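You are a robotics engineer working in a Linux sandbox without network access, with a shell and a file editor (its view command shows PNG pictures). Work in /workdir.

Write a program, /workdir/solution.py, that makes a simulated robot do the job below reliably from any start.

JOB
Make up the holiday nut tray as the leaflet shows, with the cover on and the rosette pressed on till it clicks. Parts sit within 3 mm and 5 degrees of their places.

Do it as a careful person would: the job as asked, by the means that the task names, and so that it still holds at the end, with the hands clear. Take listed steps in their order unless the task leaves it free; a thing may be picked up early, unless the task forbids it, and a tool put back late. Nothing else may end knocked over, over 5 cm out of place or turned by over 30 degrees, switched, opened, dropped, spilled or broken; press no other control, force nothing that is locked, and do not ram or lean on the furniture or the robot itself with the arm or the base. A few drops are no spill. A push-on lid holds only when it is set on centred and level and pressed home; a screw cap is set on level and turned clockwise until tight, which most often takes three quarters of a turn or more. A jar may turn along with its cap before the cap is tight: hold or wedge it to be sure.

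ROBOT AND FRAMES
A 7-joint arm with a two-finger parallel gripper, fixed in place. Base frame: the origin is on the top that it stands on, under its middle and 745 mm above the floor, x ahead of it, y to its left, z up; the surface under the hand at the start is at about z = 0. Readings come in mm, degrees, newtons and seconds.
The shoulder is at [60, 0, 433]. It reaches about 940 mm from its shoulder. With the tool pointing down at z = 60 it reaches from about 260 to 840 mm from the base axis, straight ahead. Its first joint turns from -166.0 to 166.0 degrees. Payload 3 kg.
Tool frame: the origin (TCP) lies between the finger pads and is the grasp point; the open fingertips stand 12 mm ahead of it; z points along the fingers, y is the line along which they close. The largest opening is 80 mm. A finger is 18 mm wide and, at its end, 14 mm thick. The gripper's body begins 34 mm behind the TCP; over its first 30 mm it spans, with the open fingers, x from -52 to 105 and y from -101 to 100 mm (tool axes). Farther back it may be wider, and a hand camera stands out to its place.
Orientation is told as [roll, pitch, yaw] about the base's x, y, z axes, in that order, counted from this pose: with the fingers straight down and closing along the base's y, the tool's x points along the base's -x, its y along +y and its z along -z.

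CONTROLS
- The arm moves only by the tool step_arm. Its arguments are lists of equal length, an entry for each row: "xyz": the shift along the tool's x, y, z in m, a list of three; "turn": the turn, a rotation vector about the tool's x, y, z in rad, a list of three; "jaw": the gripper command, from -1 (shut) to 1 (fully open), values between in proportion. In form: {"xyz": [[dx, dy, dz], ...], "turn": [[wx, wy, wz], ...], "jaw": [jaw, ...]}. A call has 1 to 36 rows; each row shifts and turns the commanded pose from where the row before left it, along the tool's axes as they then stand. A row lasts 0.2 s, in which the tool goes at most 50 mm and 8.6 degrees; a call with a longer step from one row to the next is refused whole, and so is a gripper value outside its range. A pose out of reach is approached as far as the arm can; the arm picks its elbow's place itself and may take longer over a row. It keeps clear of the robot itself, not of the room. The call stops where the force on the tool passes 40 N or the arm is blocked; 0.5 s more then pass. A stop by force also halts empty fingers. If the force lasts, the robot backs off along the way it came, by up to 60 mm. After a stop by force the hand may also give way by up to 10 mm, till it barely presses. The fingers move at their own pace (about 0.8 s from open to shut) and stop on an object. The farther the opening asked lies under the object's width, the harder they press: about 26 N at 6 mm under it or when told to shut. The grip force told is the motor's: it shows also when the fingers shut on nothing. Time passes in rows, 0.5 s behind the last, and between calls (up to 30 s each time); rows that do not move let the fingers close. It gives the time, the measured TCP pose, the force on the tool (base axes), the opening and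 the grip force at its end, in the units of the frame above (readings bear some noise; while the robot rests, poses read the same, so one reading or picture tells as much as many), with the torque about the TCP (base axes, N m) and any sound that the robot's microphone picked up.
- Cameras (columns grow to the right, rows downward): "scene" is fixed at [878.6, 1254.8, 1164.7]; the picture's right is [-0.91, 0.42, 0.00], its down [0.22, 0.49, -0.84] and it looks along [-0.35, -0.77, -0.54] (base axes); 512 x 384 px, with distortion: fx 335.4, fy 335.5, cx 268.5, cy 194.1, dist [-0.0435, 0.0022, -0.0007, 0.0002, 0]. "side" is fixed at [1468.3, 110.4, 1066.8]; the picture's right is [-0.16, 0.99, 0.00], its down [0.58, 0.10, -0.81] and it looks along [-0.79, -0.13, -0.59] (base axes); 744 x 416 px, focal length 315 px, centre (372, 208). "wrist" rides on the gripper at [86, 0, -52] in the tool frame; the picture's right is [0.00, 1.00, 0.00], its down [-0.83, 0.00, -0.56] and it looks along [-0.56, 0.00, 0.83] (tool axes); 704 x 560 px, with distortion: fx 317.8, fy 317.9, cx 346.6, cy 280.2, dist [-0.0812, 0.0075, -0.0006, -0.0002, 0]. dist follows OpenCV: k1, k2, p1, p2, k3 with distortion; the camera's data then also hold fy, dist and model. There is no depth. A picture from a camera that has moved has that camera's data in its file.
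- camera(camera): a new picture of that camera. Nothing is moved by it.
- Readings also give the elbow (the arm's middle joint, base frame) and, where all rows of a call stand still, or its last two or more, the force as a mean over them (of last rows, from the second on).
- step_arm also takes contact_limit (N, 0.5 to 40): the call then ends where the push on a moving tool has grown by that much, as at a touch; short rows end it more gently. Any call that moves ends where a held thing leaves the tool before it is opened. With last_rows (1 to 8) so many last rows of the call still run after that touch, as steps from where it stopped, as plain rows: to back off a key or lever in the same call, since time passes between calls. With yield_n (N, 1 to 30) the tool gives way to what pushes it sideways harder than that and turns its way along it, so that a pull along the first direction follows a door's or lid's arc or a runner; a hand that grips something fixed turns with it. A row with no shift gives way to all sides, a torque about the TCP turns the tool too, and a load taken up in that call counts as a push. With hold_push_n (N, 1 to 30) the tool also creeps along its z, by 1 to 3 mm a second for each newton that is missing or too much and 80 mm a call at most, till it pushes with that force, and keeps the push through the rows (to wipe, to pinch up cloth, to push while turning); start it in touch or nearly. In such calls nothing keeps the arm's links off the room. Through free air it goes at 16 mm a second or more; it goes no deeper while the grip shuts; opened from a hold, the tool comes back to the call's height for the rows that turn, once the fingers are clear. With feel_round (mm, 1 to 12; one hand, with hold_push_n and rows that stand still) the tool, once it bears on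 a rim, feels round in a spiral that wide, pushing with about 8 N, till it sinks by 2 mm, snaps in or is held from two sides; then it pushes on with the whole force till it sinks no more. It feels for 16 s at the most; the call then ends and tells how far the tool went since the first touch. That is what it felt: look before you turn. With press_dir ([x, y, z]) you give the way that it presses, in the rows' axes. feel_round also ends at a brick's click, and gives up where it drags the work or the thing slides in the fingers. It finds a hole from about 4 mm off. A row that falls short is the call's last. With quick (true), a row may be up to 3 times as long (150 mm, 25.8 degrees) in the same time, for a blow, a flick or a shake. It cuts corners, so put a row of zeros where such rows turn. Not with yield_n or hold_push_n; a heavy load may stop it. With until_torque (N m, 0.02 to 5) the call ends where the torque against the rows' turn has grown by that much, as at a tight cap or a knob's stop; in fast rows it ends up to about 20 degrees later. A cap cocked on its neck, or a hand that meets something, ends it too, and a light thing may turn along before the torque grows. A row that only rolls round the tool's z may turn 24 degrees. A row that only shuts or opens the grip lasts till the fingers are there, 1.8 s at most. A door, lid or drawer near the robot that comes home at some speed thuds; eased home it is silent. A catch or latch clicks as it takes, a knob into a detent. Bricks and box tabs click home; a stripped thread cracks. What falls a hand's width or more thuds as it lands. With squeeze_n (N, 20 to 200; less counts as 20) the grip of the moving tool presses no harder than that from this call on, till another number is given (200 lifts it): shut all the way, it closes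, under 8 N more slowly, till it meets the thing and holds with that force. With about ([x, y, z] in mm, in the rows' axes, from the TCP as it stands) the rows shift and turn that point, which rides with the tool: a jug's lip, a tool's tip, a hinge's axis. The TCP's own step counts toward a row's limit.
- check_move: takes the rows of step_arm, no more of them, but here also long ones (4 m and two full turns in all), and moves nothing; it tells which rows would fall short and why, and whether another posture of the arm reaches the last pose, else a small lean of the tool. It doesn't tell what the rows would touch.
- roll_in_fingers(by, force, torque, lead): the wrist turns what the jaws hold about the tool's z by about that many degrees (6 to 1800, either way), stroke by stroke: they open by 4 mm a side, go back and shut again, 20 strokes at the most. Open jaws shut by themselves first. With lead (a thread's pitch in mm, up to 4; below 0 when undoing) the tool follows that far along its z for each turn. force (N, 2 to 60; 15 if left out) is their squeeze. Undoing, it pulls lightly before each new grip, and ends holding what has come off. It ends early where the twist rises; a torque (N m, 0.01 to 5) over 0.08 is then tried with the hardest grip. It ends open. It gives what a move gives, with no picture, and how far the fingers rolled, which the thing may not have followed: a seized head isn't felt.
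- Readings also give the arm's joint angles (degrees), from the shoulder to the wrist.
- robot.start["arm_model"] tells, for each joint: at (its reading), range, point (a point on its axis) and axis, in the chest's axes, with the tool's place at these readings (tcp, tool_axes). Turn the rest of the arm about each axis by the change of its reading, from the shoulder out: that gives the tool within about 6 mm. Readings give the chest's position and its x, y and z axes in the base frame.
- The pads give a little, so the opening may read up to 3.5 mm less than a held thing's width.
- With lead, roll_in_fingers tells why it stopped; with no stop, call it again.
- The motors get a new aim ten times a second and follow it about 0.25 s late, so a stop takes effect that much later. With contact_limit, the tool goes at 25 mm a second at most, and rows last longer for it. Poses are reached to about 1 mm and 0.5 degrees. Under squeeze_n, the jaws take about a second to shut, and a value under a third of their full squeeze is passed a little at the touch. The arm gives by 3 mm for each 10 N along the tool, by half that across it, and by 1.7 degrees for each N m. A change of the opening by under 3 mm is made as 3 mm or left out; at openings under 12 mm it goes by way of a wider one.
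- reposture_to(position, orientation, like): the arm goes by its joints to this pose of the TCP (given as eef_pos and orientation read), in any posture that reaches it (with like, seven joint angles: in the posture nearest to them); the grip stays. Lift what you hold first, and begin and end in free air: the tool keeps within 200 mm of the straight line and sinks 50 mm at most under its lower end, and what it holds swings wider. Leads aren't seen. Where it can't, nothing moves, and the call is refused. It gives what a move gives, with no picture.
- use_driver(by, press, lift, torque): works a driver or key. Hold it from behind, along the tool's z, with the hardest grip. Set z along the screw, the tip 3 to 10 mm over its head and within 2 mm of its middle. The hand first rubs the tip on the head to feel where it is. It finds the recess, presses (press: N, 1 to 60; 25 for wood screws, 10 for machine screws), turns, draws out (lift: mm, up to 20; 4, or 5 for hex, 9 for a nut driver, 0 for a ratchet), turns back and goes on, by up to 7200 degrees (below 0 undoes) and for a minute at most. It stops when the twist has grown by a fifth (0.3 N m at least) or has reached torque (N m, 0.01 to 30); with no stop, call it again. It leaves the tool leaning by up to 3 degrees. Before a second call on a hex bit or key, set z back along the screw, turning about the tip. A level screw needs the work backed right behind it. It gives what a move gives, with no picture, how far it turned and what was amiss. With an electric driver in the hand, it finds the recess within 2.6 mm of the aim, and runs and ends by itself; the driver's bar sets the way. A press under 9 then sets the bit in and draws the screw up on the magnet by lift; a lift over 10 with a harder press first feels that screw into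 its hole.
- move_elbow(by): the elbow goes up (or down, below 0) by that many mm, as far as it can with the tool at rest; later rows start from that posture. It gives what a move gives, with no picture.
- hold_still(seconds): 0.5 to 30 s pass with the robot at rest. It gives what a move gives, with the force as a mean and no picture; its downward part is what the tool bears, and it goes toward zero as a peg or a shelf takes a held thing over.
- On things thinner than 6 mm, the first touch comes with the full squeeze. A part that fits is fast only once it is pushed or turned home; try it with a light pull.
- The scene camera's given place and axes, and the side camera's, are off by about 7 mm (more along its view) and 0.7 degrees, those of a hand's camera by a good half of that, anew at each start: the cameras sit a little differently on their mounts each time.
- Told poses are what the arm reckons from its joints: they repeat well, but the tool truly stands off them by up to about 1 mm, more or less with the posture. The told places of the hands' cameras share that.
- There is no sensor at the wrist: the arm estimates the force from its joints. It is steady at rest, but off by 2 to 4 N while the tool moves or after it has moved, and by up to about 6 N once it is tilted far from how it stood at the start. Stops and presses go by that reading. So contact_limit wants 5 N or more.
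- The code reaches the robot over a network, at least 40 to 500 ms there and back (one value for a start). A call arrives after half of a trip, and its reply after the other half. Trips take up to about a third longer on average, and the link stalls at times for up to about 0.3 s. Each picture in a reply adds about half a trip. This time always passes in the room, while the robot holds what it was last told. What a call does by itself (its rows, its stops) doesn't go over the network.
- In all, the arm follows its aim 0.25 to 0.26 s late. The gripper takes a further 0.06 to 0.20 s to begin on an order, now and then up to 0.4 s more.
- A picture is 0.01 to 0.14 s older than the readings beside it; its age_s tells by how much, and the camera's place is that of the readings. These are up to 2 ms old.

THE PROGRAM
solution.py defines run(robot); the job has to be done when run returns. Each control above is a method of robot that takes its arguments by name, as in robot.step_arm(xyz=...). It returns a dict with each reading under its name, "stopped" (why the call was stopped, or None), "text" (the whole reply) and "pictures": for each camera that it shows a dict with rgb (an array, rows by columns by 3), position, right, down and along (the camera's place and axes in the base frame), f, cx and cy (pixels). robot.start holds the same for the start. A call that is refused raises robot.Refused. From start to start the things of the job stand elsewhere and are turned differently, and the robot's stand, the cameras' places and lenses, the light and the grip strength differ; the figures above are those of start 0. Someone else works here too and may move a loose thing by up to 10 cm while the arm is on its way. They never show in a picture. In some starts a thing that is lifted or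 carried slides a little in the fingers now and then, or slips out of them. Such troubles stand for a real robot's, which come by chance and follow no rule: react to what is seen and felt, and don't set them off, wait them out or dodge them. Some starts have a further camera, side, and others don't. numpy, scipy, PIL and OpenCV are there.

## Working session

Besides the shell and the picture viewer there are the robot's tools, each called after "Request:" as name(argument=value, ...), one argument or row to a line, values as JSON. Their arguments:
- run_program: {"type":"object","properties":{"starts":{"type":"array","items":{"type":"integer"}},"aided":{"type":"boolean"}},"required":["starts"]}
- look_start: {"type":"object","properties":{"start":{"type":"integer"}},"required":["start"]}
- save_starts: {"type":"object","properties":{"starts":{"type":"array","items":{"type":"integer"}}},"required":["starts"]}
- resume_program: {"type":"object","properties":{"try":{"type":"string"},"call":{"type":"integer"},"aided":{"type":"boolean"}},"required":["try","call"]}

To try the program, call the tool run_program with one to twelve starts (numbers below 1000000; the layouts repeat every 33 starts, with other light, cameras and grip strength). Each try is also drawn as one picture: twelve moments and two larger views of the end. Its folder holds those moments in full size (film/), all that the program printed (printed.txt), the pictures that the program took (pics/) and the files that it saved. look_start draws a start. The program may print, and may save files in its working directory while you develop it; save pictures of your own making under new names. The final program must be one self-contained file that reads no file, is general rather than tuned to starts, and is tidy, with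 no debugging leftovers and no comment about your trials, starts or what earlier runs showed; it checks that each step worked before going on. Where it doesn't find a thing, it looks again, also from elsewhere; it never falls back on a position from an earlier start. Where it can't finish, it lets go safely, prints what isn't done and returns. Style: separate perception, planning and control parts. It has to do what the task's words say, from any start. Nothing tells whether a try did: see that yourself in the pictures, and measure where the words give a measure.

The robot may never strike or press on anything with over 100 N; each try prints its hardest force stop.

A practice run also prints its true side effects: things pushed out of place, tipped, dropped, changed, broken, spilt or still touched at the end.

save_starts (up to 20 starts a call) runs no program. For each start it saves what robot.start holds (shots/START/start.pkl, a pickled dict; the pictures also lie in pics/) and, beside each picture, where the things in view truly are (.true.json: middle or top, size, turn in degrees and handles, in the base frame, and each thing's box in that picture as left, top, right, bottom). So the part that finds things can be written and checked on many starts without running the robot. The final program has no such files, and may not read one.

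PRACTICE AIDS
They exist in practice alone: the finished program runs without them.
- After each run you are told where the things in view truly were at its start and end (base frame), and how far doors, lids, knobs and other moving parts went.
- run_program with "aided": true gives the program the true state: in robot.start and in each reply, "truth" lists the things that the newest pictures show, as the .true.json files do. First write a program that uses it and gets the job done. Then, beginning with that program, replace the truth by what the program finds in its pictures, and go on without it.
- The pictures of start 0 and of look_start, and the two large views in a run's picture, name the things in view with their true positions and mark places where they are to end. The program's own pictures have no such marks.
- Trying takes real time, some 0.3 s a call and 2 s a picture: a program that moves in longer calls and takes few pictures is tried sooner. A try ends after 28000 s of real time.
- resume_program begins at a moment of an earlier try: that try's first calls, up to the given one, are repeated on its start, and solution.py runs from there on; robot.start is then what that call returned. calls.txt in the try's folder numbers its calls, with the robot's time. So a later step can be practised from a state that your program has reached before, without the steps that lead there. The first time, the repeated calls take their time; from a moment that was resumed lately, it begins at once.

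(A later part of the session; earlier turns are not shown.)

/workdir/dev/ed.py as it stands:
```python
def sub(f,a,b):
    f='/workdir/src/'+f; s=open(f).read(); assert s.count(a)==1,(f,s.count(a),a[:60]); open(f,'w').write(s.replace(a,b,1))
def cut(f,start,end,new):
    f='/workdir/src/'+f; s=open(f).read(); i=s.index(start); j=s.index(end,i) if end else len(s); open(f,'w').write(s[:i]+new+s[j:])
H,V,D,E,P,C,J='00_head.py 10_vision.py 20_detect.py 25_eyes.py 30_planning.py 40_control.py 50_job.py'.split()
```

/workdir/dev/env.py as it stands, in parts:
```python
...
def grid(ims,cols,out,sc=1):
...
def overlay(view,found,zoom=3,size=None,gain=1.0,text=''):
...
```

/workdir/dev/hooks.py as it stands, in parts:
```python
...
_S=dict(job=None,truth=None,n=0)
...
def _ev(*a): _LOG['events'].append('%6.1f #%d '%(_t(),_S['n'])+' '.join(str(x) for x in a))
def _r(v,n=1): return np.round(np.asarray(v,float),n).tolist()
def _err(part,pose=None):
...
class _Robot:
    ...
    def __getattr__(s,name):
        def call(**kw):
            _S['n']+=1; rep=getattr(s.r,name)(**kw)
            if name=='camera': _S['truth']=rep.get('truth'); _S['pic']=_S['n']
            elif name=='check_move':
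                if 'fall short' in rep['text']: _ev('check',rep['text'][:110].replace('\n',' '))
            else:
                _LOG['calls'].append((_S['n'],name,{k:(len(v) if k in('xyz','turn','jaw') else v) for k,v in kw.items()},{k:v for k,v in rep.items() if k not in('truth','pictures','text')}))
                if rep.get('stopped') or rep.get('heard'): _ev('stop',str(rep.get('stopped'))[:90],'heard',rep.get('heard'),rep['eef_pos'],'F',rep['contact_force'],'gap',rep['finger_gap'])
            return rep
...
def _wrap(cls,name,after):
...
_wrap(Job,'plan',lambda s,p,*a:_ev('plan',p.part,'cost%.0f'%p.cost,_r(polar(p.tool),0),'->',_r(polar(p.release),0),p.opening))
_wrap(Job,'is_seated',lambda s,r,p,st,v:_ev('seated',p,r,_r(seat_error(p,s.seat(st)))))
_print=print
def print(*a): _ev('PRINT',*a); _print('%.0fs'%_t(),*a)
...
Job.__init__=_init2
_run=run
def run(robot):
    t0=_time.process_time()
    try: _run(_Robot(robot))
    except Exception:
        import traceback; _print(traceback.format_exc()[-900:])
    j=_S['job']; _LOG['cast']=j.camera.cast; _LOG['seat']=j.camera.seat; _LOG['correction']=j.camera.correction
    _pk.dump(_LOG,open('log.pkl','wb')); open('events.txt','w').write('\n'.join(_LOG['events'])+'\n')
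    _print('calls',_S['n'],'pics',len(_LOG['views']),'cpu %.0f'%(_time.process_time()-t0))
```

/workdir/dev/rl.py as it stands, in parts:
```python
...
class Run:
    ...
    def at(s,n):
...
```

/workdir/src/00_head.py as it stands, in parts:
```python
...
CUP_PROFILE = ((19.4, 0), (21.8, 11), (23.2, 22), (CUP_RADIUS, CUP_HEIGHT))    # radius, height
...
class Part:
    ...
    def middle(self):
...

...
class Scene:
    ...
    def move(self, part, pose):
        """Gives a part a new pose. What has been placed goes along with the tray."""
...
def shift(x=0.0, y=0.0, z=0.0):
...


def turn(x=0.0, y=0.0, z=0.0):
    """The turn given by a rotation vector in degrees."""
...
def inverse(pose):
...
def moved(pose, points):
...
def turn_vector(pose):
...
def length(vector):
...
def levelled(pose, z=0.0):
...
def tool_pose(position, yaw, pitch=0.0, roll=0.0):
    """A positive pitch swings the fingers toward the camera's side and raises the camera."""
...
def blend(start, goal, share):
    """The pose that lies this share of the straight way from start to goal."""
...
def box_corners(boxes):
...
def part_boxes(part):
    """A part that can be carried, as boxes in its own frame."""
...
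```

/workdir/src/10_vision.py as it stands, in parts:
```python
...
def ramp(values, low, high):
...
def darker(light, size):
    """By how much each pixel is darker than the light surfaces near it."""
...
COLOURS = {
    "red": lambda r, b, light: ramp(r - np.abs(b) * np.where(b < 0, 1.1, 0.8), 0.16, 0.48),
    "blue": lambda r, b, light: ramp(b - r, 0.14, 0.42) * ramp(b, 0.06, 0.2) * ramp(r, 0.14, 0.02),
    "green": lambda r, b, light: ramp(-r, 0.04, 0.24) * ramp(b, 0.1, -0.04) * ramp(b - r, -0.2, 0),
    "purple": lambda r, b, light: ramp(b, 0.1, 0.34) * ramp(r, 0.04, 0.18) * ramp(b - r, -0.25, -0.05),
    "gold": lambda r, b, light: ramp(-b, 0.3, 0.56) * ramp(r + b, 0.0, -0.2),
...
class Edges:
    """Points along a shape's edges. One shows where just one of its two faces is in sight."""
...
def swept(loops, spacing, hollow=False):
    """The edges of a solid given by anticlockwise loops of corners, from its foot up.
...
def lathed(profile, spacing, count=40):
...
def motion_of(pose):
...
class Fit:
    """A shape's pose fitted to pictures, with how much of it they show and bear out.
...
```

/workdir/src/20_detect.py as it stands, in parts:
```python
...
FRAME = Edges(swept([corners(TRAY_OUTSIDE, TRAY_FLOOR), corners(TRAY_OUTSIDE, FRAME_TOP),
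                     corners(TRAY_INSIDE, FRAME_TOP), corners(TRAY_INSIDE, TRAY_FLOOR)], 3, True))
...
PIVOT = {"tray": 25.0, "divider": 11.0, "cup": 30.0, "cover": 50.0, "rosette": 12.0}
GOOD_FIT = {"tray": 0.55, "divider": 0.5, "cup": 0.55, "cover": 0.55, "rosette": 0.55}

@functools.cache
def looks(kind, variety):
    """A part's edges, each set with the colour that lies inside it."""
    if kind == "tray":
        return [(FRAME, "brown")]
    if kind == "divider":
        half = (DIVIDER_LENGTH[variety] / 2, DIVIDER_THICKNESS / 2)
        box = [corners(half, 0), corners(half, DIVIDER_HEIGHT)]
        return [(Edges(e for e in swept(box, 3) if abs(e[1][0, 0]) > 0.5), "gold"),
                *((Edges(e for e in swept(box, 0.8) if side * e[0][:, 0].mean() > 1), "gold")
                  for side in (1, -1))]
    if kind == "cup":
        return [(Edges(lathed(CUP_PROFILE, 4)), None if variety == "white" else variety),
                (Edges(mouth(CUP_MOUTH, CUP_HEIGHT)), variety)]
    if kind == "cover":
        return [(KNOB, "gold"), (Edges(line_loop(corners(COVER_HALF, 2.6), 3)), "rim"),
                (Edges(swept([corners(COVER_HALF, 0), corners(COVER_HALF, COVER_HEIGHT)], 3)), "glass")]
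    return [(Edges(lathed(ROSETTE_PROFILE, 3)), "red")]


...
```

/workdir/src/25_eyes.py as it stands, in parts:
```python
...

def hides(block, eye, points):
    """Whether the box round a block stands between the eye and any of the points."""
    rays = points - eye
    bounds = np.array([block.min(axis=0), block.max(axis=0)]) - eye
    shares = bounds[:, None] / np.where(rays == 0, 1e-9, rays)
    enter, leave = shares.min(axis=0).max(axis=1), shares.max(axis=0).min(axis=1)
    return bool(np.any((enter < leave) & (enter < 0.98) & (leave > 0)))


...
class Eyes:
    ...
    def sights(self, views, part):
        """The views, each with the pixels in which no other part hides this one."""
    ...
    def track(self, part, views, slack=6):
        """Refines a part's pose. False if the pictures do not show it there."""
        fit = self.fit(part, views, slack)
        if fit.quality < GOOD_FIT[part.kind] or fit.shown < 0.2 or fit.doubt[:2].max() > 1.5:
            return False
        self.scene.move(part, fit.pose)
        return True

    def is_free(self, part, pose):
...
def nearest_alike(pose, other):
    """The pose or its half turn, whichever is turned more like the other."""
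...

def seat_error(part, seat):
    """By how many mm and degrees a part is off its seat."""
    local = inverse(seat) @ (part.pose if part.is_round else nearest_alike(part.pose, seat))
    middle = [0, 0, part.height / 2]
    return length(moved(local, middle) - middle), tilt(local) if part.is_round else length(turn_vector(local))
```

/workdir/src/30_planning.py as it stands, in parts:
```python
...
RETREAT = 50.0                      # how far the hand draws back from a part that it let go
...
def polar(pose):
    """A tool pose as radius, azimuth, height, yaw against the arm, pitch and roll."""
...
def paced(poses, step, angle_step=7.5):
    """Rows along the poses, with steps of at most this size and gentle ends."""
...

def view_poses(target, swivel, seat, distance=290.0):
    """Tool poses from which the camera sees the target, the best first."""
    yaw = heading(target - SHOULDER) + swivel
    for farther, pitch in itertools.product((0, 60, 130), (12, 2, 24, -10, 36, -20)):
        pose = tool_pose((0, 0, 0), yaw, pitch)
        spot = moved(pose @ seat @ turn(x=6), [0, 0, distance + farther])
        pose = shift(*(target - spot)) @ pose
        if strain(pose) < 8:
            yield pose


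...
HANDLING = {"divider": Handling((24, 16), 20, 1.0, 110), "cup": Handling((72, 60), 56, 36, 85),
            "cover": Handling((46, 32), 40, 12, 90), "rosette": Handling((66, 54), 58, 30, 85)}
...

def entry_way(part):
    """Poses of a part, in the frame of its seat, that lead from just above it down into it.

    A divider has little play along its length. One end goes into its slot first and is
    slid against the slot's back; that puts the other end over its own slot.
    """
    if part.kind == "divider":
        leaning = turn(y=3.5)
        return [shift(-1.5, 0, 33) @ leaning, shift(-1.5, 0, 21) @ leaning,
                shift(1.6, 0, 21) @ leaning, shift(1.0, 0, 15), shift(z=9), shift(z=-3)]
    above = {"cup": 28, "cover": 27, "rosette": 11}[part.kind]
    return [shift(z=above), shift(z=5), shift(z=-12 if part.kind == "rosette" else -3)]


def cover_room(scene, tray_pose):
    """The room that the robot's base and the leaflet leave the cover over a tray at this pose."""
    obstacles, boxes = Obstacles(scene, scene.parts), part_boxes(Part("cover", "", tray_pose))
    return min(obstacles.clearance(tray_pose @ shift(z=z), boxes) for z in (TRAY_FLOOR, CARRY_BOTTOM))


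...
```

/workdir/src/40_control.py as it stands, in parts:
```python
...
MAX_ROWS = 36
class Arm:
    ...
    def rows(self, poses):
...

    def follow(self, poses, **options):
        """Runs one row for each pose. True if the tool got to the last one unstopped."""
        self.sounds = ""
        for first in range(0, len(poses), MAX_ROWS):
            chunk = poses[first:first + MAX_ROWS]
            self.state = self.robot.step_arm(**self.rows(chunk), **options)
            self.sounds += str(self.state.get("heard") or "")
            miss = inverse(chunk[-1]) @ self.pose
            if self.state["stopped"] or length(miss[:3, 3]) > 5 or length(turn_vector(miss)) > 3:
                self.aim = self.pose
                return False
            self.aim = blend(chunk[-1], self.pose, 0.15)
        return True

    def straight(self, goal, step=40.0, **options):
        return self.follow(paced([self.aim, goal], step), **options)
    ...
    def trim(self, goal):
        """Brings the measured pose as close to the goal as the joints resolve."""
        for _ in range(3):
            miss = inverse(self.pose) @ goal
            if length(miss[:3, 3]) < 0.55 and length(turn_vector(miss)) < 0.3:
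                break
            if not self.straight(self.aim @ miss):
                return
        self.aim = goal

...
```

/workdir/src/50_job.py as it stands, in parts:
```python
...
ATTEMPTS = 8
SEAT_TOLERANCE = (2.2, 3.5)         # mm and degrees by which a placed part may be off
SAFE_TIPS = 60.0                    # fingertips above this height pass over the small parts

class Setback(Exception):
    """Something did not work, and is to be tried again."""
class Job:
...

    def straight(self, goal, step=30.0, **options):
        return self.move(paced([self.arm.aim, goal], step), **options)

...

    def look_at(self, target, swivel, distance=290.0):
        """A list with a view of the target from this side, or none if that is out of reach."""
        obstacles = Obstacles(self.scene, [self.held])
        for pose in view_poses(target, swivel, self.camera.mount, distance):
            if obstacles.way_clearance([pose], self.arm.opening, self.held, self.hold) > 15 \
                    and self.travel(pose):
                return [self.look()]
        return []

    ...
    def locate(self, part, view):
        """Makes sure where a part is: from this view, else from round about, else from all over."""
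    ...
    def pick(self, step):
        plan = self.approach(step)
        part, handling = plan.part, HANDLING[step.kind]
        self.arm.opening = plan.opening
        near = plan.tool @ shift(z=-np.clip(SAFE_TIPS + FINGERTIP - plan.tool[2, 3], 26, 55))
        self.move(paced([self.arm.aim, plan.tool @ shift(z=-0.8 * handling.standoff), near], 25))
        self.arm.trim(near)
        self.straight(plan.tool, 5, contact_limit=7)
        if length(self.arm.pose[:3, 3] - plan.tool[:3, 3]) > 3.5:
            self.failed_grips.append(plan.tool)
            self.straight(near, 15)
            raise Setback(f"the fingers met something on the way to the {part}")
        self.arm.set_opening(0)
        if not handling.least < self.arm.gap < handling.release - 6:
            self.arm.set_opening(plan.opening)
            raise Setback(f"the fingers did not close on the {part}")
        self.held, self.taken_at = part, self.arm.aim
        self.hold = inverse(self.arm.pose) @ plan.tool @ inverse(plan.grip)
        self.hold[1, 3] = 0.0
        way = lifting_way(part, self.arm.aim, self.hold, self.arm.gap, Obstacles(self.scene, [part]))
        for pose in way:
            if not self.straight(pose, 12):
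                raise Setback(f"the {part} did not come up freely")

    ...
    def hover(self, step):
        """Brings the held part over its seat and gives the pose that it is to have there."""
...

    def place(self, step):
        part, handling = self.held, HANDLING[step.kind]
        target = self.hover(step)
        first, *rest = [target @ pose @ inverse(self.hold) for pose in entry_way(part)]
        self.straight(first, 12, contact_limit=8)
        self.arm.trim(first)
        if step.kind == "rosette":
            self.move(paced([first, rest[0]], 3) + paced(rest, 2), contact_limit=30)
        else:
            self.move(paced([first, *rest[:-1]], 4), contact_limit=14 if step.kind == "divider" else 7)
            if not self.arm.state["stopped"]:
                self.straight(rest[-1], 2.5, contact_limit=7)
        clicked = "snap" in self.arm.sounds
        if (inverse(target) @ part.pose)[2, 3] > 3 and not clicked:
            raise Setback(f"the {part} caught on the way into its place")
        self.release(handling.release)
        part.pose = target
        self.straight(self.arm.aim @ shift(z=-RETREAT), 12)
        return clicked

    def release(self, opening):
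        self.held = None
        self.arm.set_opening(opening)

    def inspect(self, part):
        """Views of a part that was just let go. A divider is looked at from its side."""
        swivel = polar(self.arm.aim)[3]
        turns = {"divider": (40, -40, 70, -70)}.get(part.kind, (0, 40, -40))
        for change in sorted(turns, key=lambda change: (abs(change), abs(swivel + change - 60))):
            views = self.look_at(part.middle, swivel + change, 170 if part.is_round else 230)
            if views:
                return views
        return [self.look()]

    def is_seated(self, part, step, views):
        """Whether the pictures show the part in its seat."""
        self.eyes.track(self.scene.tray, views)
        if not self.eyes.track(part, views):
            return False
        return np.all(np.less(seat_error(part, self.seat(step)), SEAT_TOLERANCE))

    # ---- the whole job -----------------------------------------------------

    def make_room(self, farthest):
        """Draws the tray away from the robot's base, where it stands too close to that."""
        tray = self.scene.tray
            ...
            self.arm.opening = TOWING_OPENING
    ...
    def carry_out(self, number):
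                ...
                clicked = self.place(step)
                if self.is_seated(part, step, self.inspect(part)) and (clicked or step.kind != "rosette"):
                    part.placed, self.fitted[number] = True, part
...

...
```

View /workdir/pics/m.png

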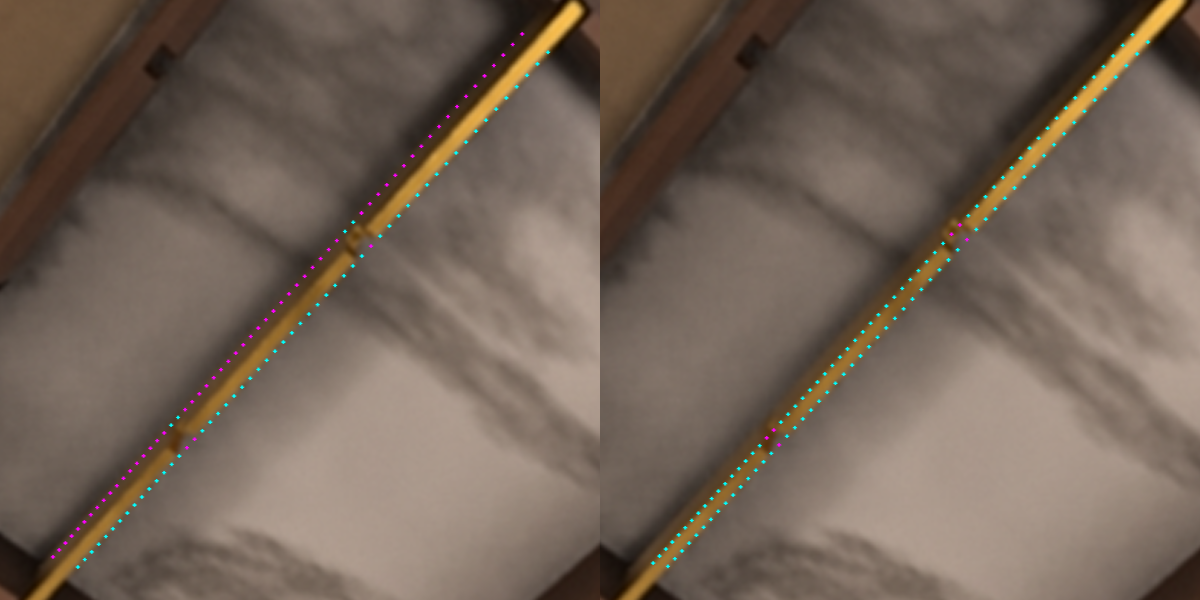

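```bash
cd /workdir/dev; python3 - <<'EOF'
from ed import *
sub(D,'''@functools.cache
def looks(kind, variety):
    """A part's edges, each set with the colour that lies inside it."""
''','''@functools.cache
def looks(kind, variety, seated=False):
    """A part's edges, each set with the colour that lies inside it.

    Down in the tray the foot of a divider or cup is lost in shadow, and is left out.
    """
''')
sub(D,'''        return [(Edges(e for e in swept(box, 3) if abs(e[1][0, 0]) > 0.5), "gold"),
''','''        lengthwise = [e for e in swept(box, 3) if abs(e[1][0, 0]) > 0.5]
        if seated:
            return [(Edges(e for e in lengthwise if e[0][0, 2] > 1), "gold")]
        return [(Edges(lengthwise), "gold"),
''')
sub(D,'''        return [(Edges(lathed(CUP_PROFILE, 4)), None if variety == "white" else variety),
''','''        wall = [e for e in lathed(CUP_PROFILE, 4) if not seated or e[0][:, 2].min() > 22.5]
        return [(Edges(wall), None if variety == "white" else variety),
''')
sub(E,'''        if fit.quality < GOOD_FIT[part.kind] or fit.shown < 0.2 or fit.doubt[:2].max() > 1.5:
            return False
        self.scene.move(part, fit.pose)
        return True
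''','''        if fit.quality < GOOD_FIT[part.kind] or fit.shown < 0.2:
            return False
        self.scene.move(part, fit.pose)
        return True

    def sits(self, part, seat, views):
        """Whether the pictures show a part in its seat. If they show it near that, it is noted."""
        seat = seat if part.is_round else nearest_alike(seat, part.pose)
        fit = Fit(looks(part.kind, part.variety, True), seat, self.sights(views, part),
                  SEAT_SPREAD[part.kind], (5, 3.5, 2.5, 1.5, 0.5), PIVOT[part.kind])
        if fit.quality < 0.85 * GOOD_FIT[part.kind] or fit.shown < 0.1:
            return False
        part.pose = fit.pose
        return seat_error(part, seat) < SEAT_TOLERANCE
''')
cut(E,'def seat_error',None,'''def seat_error(part, seat):
    """How far the ends of a part's axis, or its corners, are from where they belong."""
    if part.is_round:
        points = [(0, 0, part.height / 4), (0, 0, part.height)]
    else:
        points = box_corners(part_boxes(part))
    return length(moved(part.pose, points) - moved(seat, points)).max()
''')
sub(E,'''

def hides(''','''# And by how many it may be off its seat after it was put there.
SEAT_SPREAD = {"divider": (0.01, 0.3, 6, 0.01, 3, 0.15), "cup": (5, 5, 0.6, 2, 2, 0.01),
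               "cover": (3, 3, 5, 2, 2, 2), "rosette": (0.6, 0.6, 4, 3, 3, 0.01)}
SEAT_TOLERANCE = 2.5


def hides(''')
sub(P,'def view_poses(target, swivel, seat, distance=290.0):','def view_poses(target, swivel, mount, distance, best_pitch):')
sub(P,'''    for farther, pitch in itertools.product((0, 60, 130), (12, 2, 24, -10, 36, -20)):
        pose = tool_pose((0, 0, 0), yaw, pitch)
        spot = moved(pose @ seat @''','''    for farther, change in itertools.product((0, 60, 130), (0, -10, 12, -20, 24)):
        pose = tool_pose((0, 0, 0), yaw, best_pitch + change)
        spot = moved(pose @ mount @''')
cut(P,'def entry_way','def cover_room','''def entry_way(part):
    """Poses of a part, in the frame of its seat, that lead from just above it down into it.

    A divider has little play along its length. One end goes into its slot first and is
    slid against the slot's back; that puts the other end over its own slot.
    """
    if part.kind == "divider":
        leaning = turn(y=3.5)
        return [shift(-1.8, 0, 36) @ leaning, shift(-1.8, 0, 19) @ leaning,
                shift(1.6, 0, 19) @ leaning, shift(1.0, 0, 13), shift(z=7), shift(z=-4)]
    above = {"cup": 28, "cover": 27, "rosette": 11}[part.kind]
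    return [shift(z=above), shift(z=5), shift(z=-12 if part.kind == "rosette" else -4)]


''')
cut(C,'    def follow','    def straight','''    def follow(self, poses, **options):
        """Runs one row for each pose. True if the tool got to the last one unstopped."""
        self.sounds = ""
        for first in range(0, len(poses), MAX_ROWS):
            chunk = poses[first:first + MAX_ROWS]
            self.state = self.robot.step_arm(**self.rows(chunk), **options)
            self.sounds += str(self.state.get("heard") or "")
            miss = inverse(chunk[-1]) @ self.pose
            if self.state["stopped"] or length(miss[:3, 3]) > 5 or length(turn_vector(miss)) > 3:
                self.aim = self.pose
                return False
            self.aim = blend(chunk[-1], self.pose, 0.15)
        return True

''')
sub(C,'''        for _ in range(3):
            miss = inverse(self.pose) @ goal
            if length(miss[:3, 3]) < 0.55 and length(turn_vector(miss)) < 0.3:
                break
            if not self.straight(self.aim @ miss):
                return
''','''        for _ in range(2):
            miss = inverse(self.pose) @ goal
            if length((goal - self.pose)[:2, 3]) < 0.7 and length(turn_vector(miss)) < 0.45:
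                break
            if not self.straight(self.aim @ blend(np.eye(4), miss, 0.7)):
                return
''')
sub(J,'SEAT_TOLERANCE = (2.2, 3.5)         # mm and degrees by which a placed part may be off\n','')
sub(J,'def look_at(self, target, swivel, distance=290.0):','def look_at(self, target, swivel, distance=290.0, pitch=12.0):')
sub(J,'self.camera.mount, distance):','self.camera.mount, distance, pitch):')
sub(J,'        self.arm.trim(near)\n','')
cut(J,'    def place(','    def release','''    def place(self, step):
        """Puts the held part into its seat and lets go. True if it clicked home."""
        part, handling = self.held, HANDLING[step.kind]
        target = self.hover(step)
        first, *middle, last = [target @ pose @ inverse(self.hold) for pose in entry_way(part)]
        self.straight(first, 12, contact_limit=8)
        self.arm.trim(first)
        if step.kind == "rosette":
            self.move(paced([first, *middle], 3) + paced([*middle, last], 2), contact_limit=30)
        elif step.kind == "divider":
            if not self.straight(middle[0], 4, contact_limit=10):
                middle[1] = shift(z=(self.arm.aim - middle[0])[2, 3]) @ middle[1]
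            self.straight(middle[1], 2)
            if self.move(paced([self.arm.aim, *middle[2:]], 4), contact_limit=12):
                self.straight(last, 2.5, contact_limit=9)
        elif self.straight(middle[0], 5, contact_limit=7):
            self.straight(last, 2.5, contact_limit=7)
        clicked = "snap" in self.arm.sounds
        if (inverse(target) @ part.pose)[2, 3] > (9 if step.kind == "divider" else 4) and not clicked:
            raise Setback(f"the {part} caught on the way into its place")
        self.release(handling.release)
        part.pose = target
        self.straight(self.arm.aim @ shift(z=-RETREAT), 12)
        return clicked

''')
cut(J,'    def inspect(','    # ---- the whole job','''    def is_seated(self, part, step):
        """Looks whether a part that was just let go is in its seat; at a divider from the side."""
        swivel = polar(self.arm.aim)[3]
        if part.kind == "divider":
            swivels = sorted((swivel + 75, swivel - 75), key=lambda other: abs(other - 60))
        else:
            swivels = swivel, swivel + (50 if swivel < 60 else -50)
        for other in swivels:
            views = self.look_at(part.middle, other, 160 if part.is_round else 230,
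                                 -4 if part.kind == "divider" else 8)
            if views and self.locate(self.scene.tray, views[0]) \\
                    and self.eyes.sits(part, self.seat(step), views):
                return True
        return False

''')
sub(J,'self.is_seated(part, step, self.inspect(part))','self.is_seated(part, step)')
s=open('hooks.py').read()
s=s.replace('''_wrap(Job,'is_seated',lambda s,r,p,st,v:_ev('seated',p,r,_r(seat_error(p,s.seat(st)))))''','''_fi=Fit.__init__
def _fi2(s,*a,**k): _fi(s,*a,**k); _S['fit']=s
Fit.__init__=_fi2
_wrap(Eyes,'sits',lambda s,r,p,seat,v:_ev('SITS',p,r,'q%.2f'%_S['fit'].quality,_r(_S['fit'].scores,2),'shown%.2f'%_S['fit'].shown,_r(motion_of(inverse(seat if p.is_round else nearest_alike(seat,p.pose))@_S['fit'].pose)),_err(p,_S['fit'].pose)))''')
s=s.replace("str(rep.get('stopped'))[:90]","str(rep.get('stopped')).replace('the force on the tool changed by as much as was asked','contact').split(';')[0][:90]")
s=s.replace("    _print('calls'","    _print(_final())\n    _print('calls'")
s=s.replace("_run=run",'''def _final():
    return ''
_run=run''')
open('hooks.py','w').write(s)
EOF
cd ..; ./mk
```

```text
1825 lines
```

Request:
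run_program(
  starts=[6],
  aided=true,
)

```text
start 6: the program ran to its end; ended at 625 s after 437 calls; force stops 0; side effects: none; picture: runs/011_start6/film.png
truly, at the start (base frame, mm): marble tray middle [468.0, 10.0, 18.0], turned -133.0 degrees; long divider middle [605.0, 159.0, 19.0], turned -45.0 degrees; short divider middle [381.0, -115.0, 19.0], turned -45.0 degrees; long divider middle [578.0, 132.0, 19.0], turned -45.0 degrees; short divider middle [354.0, -142.0, 19.0], turned -45.0 degrees; hazelnut cup middle [711.0, 265.0, 27.0], turned -135.0 degrees; chickpea cup middle [577.0, 451.0, 19.0], turned -67.0 degrees; pistachio cup middle [745.0, 112.0, 27.0], turned -101.0 degrees; raisin cup middle [595.0, 268.0, 27.0], turned -135.0 degrees; turkish delight cup middle [734.0, 398.0, 27.0], turned -21.0 degrees; raisin cup middle [771.0, 205.0, 27.0], turned -135.0 degrees; pistachio cup middle [778.0, 314.0, 27.0], turned -144.0 degrees; chickpea cup middle [676.0, 197.0, 27.0], turned 23.0 degrees; hazelnut cup middle [633.0, 354.0, 27.0], turned -131.0 degrees; tray cover middle [223.0, -223.0, 42.0], turned -135.0 degrees; rosette middle [268.0, -29.0, 19.0], turned -135.0 degrees
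truly, at the end (base frame, mm): marble tray middle [468.0, 10.0, 18.0], turned -133.0 degrees; long divider middle [489.0, -9.0, 25.0], turned 47.0 degrees; short divider middle [489.0, 34.0, 25.0], turned -43.0 degrees; long divider middle [447.0, 30.0, 25.0], turned -133.0 degrees; short divider middle [446.0, -13.0, 25.0], turned -43.0 degrees; hazelnut cup middle [387.0, 3.0, 33.0], turned -160.0 degrees; chickpea cup middle [425.0, 49.0, 33.0], turned -100.0 degrees; pistachio cup middle [464.0, -76.0, 33.0], turned -124.0 degrees; raisin cup middle [425.0, -36.0, 33.0], turned -158.0 degrees; turkish delight cup middle [468.0, 11.0, 33.0], turned -54.0 degrees; raisin cup middle [511.0, 58.0, 33.0], turned -128.0 degrees; pistachio cup middle [470.0, 96.0, 33.0], turned -157.0 degrees; chickpea cup middle [509.0, -27.0, 33.0], turned 0.0 degrees; hazelnut cup middle [553.0, 20.0, 33.0], turned -164.0 degrees; tray cover middle [471.0, 0.0, 70.0], turned -43.0 degrees; rosette middle [268.0, -29.0, 19.0], turned -135.0 degrees
469s The tray is not where it was; looking for it.
486s Step 14: the tray was not found.
489s The tray is not where it was; looking for it.
506s Step 14: the tray was not found.
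510s The tray is not where it was; looking for it.
527s Step 14: the tray was not found.
530s The tray is not where it was; looking for it.
548s Step 14: the tray was not found.
551s The tray is not where it was; looking for it.
569s Step 14: the tray was not found.
572s The tray is not where it was; looking for it.
576s Step 14: the cover slipped out of the fingers.
587s Step 14: the cover slipped out of the fingers.
602s The tray is not where it was; looking for it.
614s Step 14: the tray was not found.
615s Stopping: the  cover could not be put in its place.
625s Not done: cover, rosette.

calls 437 pics 82 cpu 85
```

```bash
cd /workdir; grep -v "fit tray\| plan \|contact heard None" runs/011_start6/events.txt | cut -c1-175 | sed 's/, /,/g' | sed -n '2,14p;30,46p'; grep -A14 "plan cover" runs/011_start6/events.txt | head -12 | cut -c1-200| sed 's/, /,/g'; tail -32 runs/011_start6/events.txt | grep -v "fit tray\|recogn" | cut -c1-200| sed 's/, /,/g'
```

```text
  65.2 #47   fit long divider q0.69 [0.98,0.67,0.41] shown1.00 moved [-0.2,-0.2,0.8,0.0,-0.7,-0.1] err[-0.2,-0.5,0.1] tilt 1.3/0 dyaw 0.0
  76.5 #55   hand long divider q0.76 [0.85,0.0,0.67] slid [0.2,0.8,-0.3,-0.0,0.0,-0.1] doubt [0.1,0.1,1.6,0.5,1.5,0.1] err[-0.9,0.3,0.0] tilt 0.1/1 dyaw -0.4 gap
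  91.0 #65 SITS long divider True q0.90 [0.9] shown0.85 [-0.0,-0.0,-1.0,0.0,0.1,-0.0] err[-1.8,0.5,-0.7] tilt 0.1/0 dyaw -0.1
  93.4 #69   fit long divider q0.82 [0.98,0.82,0.67] shown0.71 moved [-0.1,-0.0,-0.2,0.1,0.1,0.0] err[-0.5,0.7,-0.7] tilt 0.9/0 dyaw 0.0
 105.1 #77   hand long divider q0.82 [0.97,0.0,0.67] slid [-0.6,0.6,-0.2,0.0,0.8,0.1] doubt [0.1,0.1,1.5,0.5,1.4,0.1] err[-0.3,1.1,-0.7] tilt 0.8/0 dyaw 0.1 gap 
 119.3 #87 SITS long divider True q0.91 [0.91] shown0.83 [-0.0,0.0,0.1,-0.0,0.2,-0.0] err[-1.2,0.1,0.5] tilt 0.2/0 dyaw -0.1
 121.7 #91   fit short divider q0.85 [0.98,0.91,0.67] shown0.71 moved [0.4,0.0,0.3,0.1,-0.2,-0.1] err[-0.9,0.2,-0.3] tilt 0.3/0 dyaw 0.0
 132.3 #99   hand short divider q0.75 [0.84,0.0,0.67] slid [-0.6,1.1,0.4,0.0,1.4,-0.0] doubt [0.1,0.1,1.4,0.5,1.4,0.1] err[-1.2,0.3,-0.6] tilt 1.2/0 dyaw -0.0 ga
 148.6 #111 SITS short divider True q0.95 [0.95] shown0.69 [-0.0,-0.0,0.1,0.0,0.2,0.0] err[0.1,0.2,0.3] tilt 0.2/0 dyaw -0.1
 153.1 #115   fit short divider q0.77 [0.98,0.67,0.67] shown1.00 moved [-0.6,-0.1,0.9,-0.0,-0.3,-0.0] err[0.1,-0.4,0.4] tilt 0.6/0 dyaw 0.0
 153.1 #115   fit rosette q0.00 [0.0] shown0.00 moved [0.0,0.0,0.0,0.0,0.0,0.0] err[-1.2,0.1,-0.6] tilt 0.9/0
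 163.1 #123   hand short divider q0.75 [0.83,0.0,0.67] slid [0.4,-0.3,-0.4,0.0,0.4,-0.0] doubt [0.1,0.1,1.5,0.5,1.5,0.1] err[0.1,-0.6,-0.1] tilt 0.4/0 dyaw -0.2 
 177.5 #133 SITS short divider True q0.95 [0.95] shown0.71 [0.0,0.0,0.4,-0.0,-0.1,0.0] err[-0.3,0.4,0.4] tilt 0.1/0 dyaw -0.1
 338.1 #240 SITS purple cup True q0.77 [0.92,0.62] shown1.00 [-0.0,-0.0,0.4,0.3,0.4,0.0] err[-0.3,-0.2,0.2] tilt 0.5/0
 343.4 #244   fit white cup q0.95 [0.94,0.95] shown1.00 moved [-1.6,0.7,2.7,1.8,1.3,-0.0] err[-1.2,-0.2,1.4] tilt 2.0/0
 357.5 #252   hand white cup q0.90 [0.93,0.87] slid [0.9,0.5,-1.1,0.5,-1.1,-0.0] doubt [0.3,0.4,0.3,0.7,0.3,0.0] err[-1.0,0.8,0.7] tilt 0.9/2 gap 43.6
 367.1 #260 SITS white cup True q0.95 [0.95,0.95] shown1.00 [-0.9,0.6,0.2,0.2,-0.1,-0.0] err[0.0,-0.2,0.3] tilt 0.2/0
 372.3 #264   fit green cup q0.93 [0.91,0.95] shown1.00 moved [-0.4,-0.8,2.4,-0.6,1.4,-0.0] err[0.2,0.1,0.3] tilt 0.1/0
 384.9 #272   hand green cup q0.74 [0.58,0.9] slid [0.2,0.6,-0.5,0.3,0.3,0.0] doubt [0.5,0.4,0.3,0.7,0.4,0.0] err[0.1,0.3,-0.4] tilt 0.7/0 gap 43.2
 395.3 #280 SITS green cup True q0.95 [0.95,0.95] shown1.00 [-0.5,0.3,-0.4,0.3,-0.1,0.0] err[-0.5,0.2,-0.1] tilt 0.3/0
 400.9 #284   fit blue cup q0.93 [0.91,0.95] shown1.00 moved [1.2,0.0,0.7,-0.4,-1.0,-0.0] err[0.3,0.3,-0.1] tilt 0.6/0
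 415.4 #292   hand blue cup q0.85 [0.76,0.93] slid [1.1,0.5,-0.8,0.6,0.1,0.0] doubt [0.4,0.3,0.3,0.6,0.3,0.0] err[0.8,0.9,-0.7] tilt 0.2/0 gap 43.6
 425.2 #300 SITS blue cup True q0.95 [0.95,0.95] shown1.00 [0.9,-0.2,-0.1,0.1,0.5,0.0] err[-0.0,0.4,-0.3] tilt 0.5/0
 430.4 #304   fit red cup q0.95 [0.95,0.95] shown1.00 moved [0.9,-0.2,0.8,0.6,-1.3,0.0] err[-0.3,0.9,-0.2] tilt 0.3/0
 443.8 #312   hand red cup q0.82 [0.82,0.83] slid [-0.7,-0.0,0.4,0.2,0.8,-0.0] doubt [0.3,0.3,0.2,0.7,0.3,0.0] err[-1.2,0.4,0.1] tilt 0.7/0 gap 43.9
 453.4 #320 SITS red cup True q0.95 [0.95,0.95] shown1.00 [0.3,-0.1,0.2,0.2,0.0,-0.0] err[-0.0,0.6,0.3] tilt 0.2/0
 457.1 #324   fit cover q0.77 [0.97,0.81,0.53] shown0.96 moved [0.1,-0.2,0.6,-0.1,-0.2,0.0] err[0.2,-0.6,0.1] tilt 0.1/0 dyaw 0.1
 468.8 #332   hand cover q0.76 [0.66,0.91,0.7] slid [0.5,0.3,-3.9,-0.5,0.1,-0.1] doubt [0.3,0.1,0.1,0.1,0.1,0.0] err[0.4,-0.5,1.3] tilt 0.7/0 dyaw -0.2 gap 17.2
 468.8 #332   recognise tray False 1 [467.6,10.6,18.1] err[-0.4,0.6,0.1] tilt 0.0/0 dyaw -0.1
 468.8 #332 PRINT The tray is not where it was; looking for it.
 453.4 #321 plan cover cost13 [277.0,-54.0,68.0,9.0,10.0,-0.0] -> [408.0,1.0,74.0,-45.0,10.0,0.0] 46
 457.1 #324   fit cover q0.77 [0.97,0.81,0.53] shown0.96 moved [0.1,-0.2,0.6,-0.1,-0.2,0.0] err[0.2,-0.6,0.1] tilt 0.1/0 dyaw 0.1
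 457.1 #325 plan cover cost12 [277.0,-54.0,69.0,9.0,10.0,-0.0] -> [408.0,1.0,74.0,-45.0,10.0,0.0] 46
 468.8 #332   hand cover q0.76 [0.66,0.91,0.7] slid [0.5,0.3,-3.9,-0.5,0.1,-0.1] doubt [0.3,0.1,0.1,0.1,0.1,0.0] err[0.4,-0.5,1.3] tilt 0.7/0 dyaw -0.2 gap 17.2
 468.8 #332   fit tray q0.00 [0.0] shown0.49 moved [0.0,0.0,-0.1,0.0,-0.0,-0.0] err[-0.4,0.6,-0.0] tilt 0.0/0 dyaw -0.1
 468.8 #332   recognise tray False 1 [467.6,10.6,18.1] err[-0.4,0.6,0.1] tilt 0.0/0 dyaw -0.1
 468.8 #332 PRINT The tray is not where it was; looking for it.
 481.2 #338   recognise tray False 2 [467.6,10.6,18.1] err[-0.4,0.6,0.1] tilt 0.0/0 dyaw -0.1
 486.0 #341   recognise tray False 3 [467.6,10.6,18.1] err[-0.4,0.6,0.1] tilt 0.0/0 dyaw -0.1
 486.0 #341 PRINT Step 14: the tray was not found.
 489.3 #345   hand cover q0.78 [0.75,0.86,0.73] slid [-0.1,-0.1,-0.0,0.0,-0.0,0.0] doubt [0.3,0.1,0.1,0.1,0.1,0.0] err[-0.1,-0.4,0.8] tilt 0.2/1 dyaw -0.2 gap 17.2
 489.3 #345   fit tray q0.00 [0.0] shown0.51 moved [0.0,0.0,-0.1,0.0,-0.0,-0.0] err[-0.4,0.6,-0.0] tilt 0.0/0 dyaw -0.1
 550.9 #384 PRINT The tray is not where it was; looking for it.
 568.7 #393 PRINT Step 14: the tray was not found.
 572.1 #397   hand cover q0.83 [0.81,0.93,0.74] slid [0.4,-0.1,-0.2,-0.1,0.1,0.1] doubt [0.3,0.1,0.1,0.1,0.1,0.0] err[0.2,-0.9,0.3] tilt 0.3/0 dyaw -0.3 gap 17.2
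 572.1 #397 PRINT The tray is not where it was; looking for it.
 572.1 #399 stop stopped in row 14: the held thing left the tool heard None [475.4,11.7,184.9] F [-1.3,0.2,0.0] gap 0.0
 575.9 #399 PRINT Step 14: the cover slipped out of the fingers.
 576.7 #401 plan cover cost26 [415.0,2.0,67.0,51.0,0.0,0.0] -> [408.0,1.0,73.0,135.0,-0.0,-0.0] 46
 579.0 #404   fit cover q0.21 [0.53,0.0,0.1] shown0.58 moved [1.2,1.2,6.3,1.0,1.8,3.1] err[6.3,10.0,-22.2] tilt 2.1/0 dyaw 9.6
 579.0 #405 plan cover cost4 [411.0,0.0,94.0,47.0,-0.0,-0.0] -> [408.0,1.0,73.0,135.0,-0.0,-0.0] 46
 585.6 #409 stop stopped in row 4: the held thing left the tool heard None [470.9,1.2,121.5] F [-1.2,0.4,-0.7] gap 0.0
 587.0 #409 PRINT Step 14: the cover slipped out of the fingers.
 588.0 #411 plan cover cost26 [411.0,0.0,67.0,47.0,0.0,0.0] -> [408.0,1.0,73.0,135.0,-0.0,-0.0] 46
 589.9 #414   fit cover q0.04 [0.0,0.0,0.11] shown0.44 moved [3.5,-1.9,-2.4,-0.2,-0.1,0.8] err[1.7,-3.0,-30.9] tilt 0.2/0 dyaw 1.7
 589.9 #415 plan cover cost4 [411.0,0.0,95.0,46.0,0.0,-0.0] -> [408.0,1.0,73.0,135.0,-0.0,-0.0] 46
 601.8 #422   hand cover q0.69 [0.47,0.83,0.76] slid [-0.7,0.8,0.8,-0.3,0.1,0.1] doubt [0.3,0.1,0.1,0.1,0.1,0.0] err[-1.7,0.8,1.7] tilt 0.5/0 dyaw -0.1 gap 17.5
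 601.8 #422 PRINT The tray is not where it was; looking for it.
 614.4 #431 PRINT Step 14: the tray was not found.
 615.4 #432 PRINT Stopping: the  cover could not be put in its place.
 619.5 #435 stop stopped in row 9: contact heard None [470.6,0.0,97.8] F [-3.5,0.3,1.0] gap 17.5
 624.9 #437 PRINT Not done: cover,rosette.
```

```bash
cd /workdir/dev; python3 - <<'EOF'
from rl import *
R=Run('011_start6'); ims=[]
COLOURS['dark']=lambda r,b,light: ramp(darker(light,100),0.05,0.4)
for n in (332,404):
    v,sc,e=R.at(n); tr=sc.tray; S=e.sights([v],tr)
    for col in (None,'dark'):
      for off in ((0,0,0),(3,-2,1),(-4,3,-1.5),(25,0,0),(0,12,0)):
        f=Fit([(FRAME,col)],levelled(tr.pose)@shift(off[0],off[1])@turn(z=off[2]),S,[6,6,.7,.05,.05,4],(5,3.5,2.5,1.5,.5),25)
        print(n,col,off,'q%.2f'%f.quality,'shown %.2f'%f.shown,motion_of(inverse(tr.pose)@f.pose)[[0,1,2,5]])
        if off==(0,0,0) and col is None: ims.append(overlay(v,f.found,600))
grid(ims,2,'/workdir/pics/m.png')
EOF
```

```text
332 None (0, 0, 0) q0.75 shown 0.48 [ 0.3   0.2  -0.72  0.02]
332 None (3, -2, 1) q0.75 shown 0.48 [ 0.3   0.2  -0.72  0.02]
332 None (-4, 3, -1.5) q0.75 shown 0.48 [ 0.3   0.2  -0.72  0.02]
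332 None (25, 0, 0) q0.61 shown 0.50 [26.9   0.29 -0.17  0.01]
332 None (0, 12, 0) q0.58 shown 0.41 [ 0.31  8.97 -0.75 -0.02]
332 dark (0, 0, 0) q0.61 shown 0.48 [ 0.32  0.19 -0.71  0.02]
332 dark (3, -2, 1) q0.60 shown 0.48 [ 0.4   0.21 -0.58  0.03]
332 dark (-4, 3, -1.5) q0.61 shown 0.48 [ 0.31  0.19 -0.71  0.02]
332 dark (25, 0, 0) q0.50 shown 0.50 [26.77  0.31 -0.02  0.01]
332 dark (0, 12, 0) q0.47 shown 0.41 [ 0.33  8.97 -0.74 -0.03]
404 None (0, 0, 0) q0.68 shown 0.47 [ 0.02 -0.45 -0.66 -0.01]
404 None (3, -2, 1) q0.73 shown 0.46 [ 2.14 -0.47 -0.62  0.02]
404 None (-4, 3, -1.5) q0.53 shown 0.51 [-3.8  -0.44 -0.65 -0.04]
404 None (25, 0, 0) q0.70 shown 0.29 [25.2  -0.45 -0.65 -0.03]
404 None (0, 12, 0) q0.44 shown 0.49 [-0.07 17.25 -0.1   0.01]
404 dark (0, 0, 0) q0.61 shown 0.48 [ 0.15 -0.43 -0.66 -0.04]
404 dark (3, -2, 1) q0.52 shown 0.46 [ 2.58 -0.45 -0.65 -0.03]
404 dark (-4, 3, -1.5) q0.51 shown 0.51 [-3.8  -0.43 -0.65 -0.05]
404 dark (25, 0, 0) q0.71 shown 0.29 [25.22 -0.45 -0.65 -0.03]
404 dark (0, 12, 0) q0.26 shown 0.44 [-0.99  7.56 -0.13 -0.41]
```

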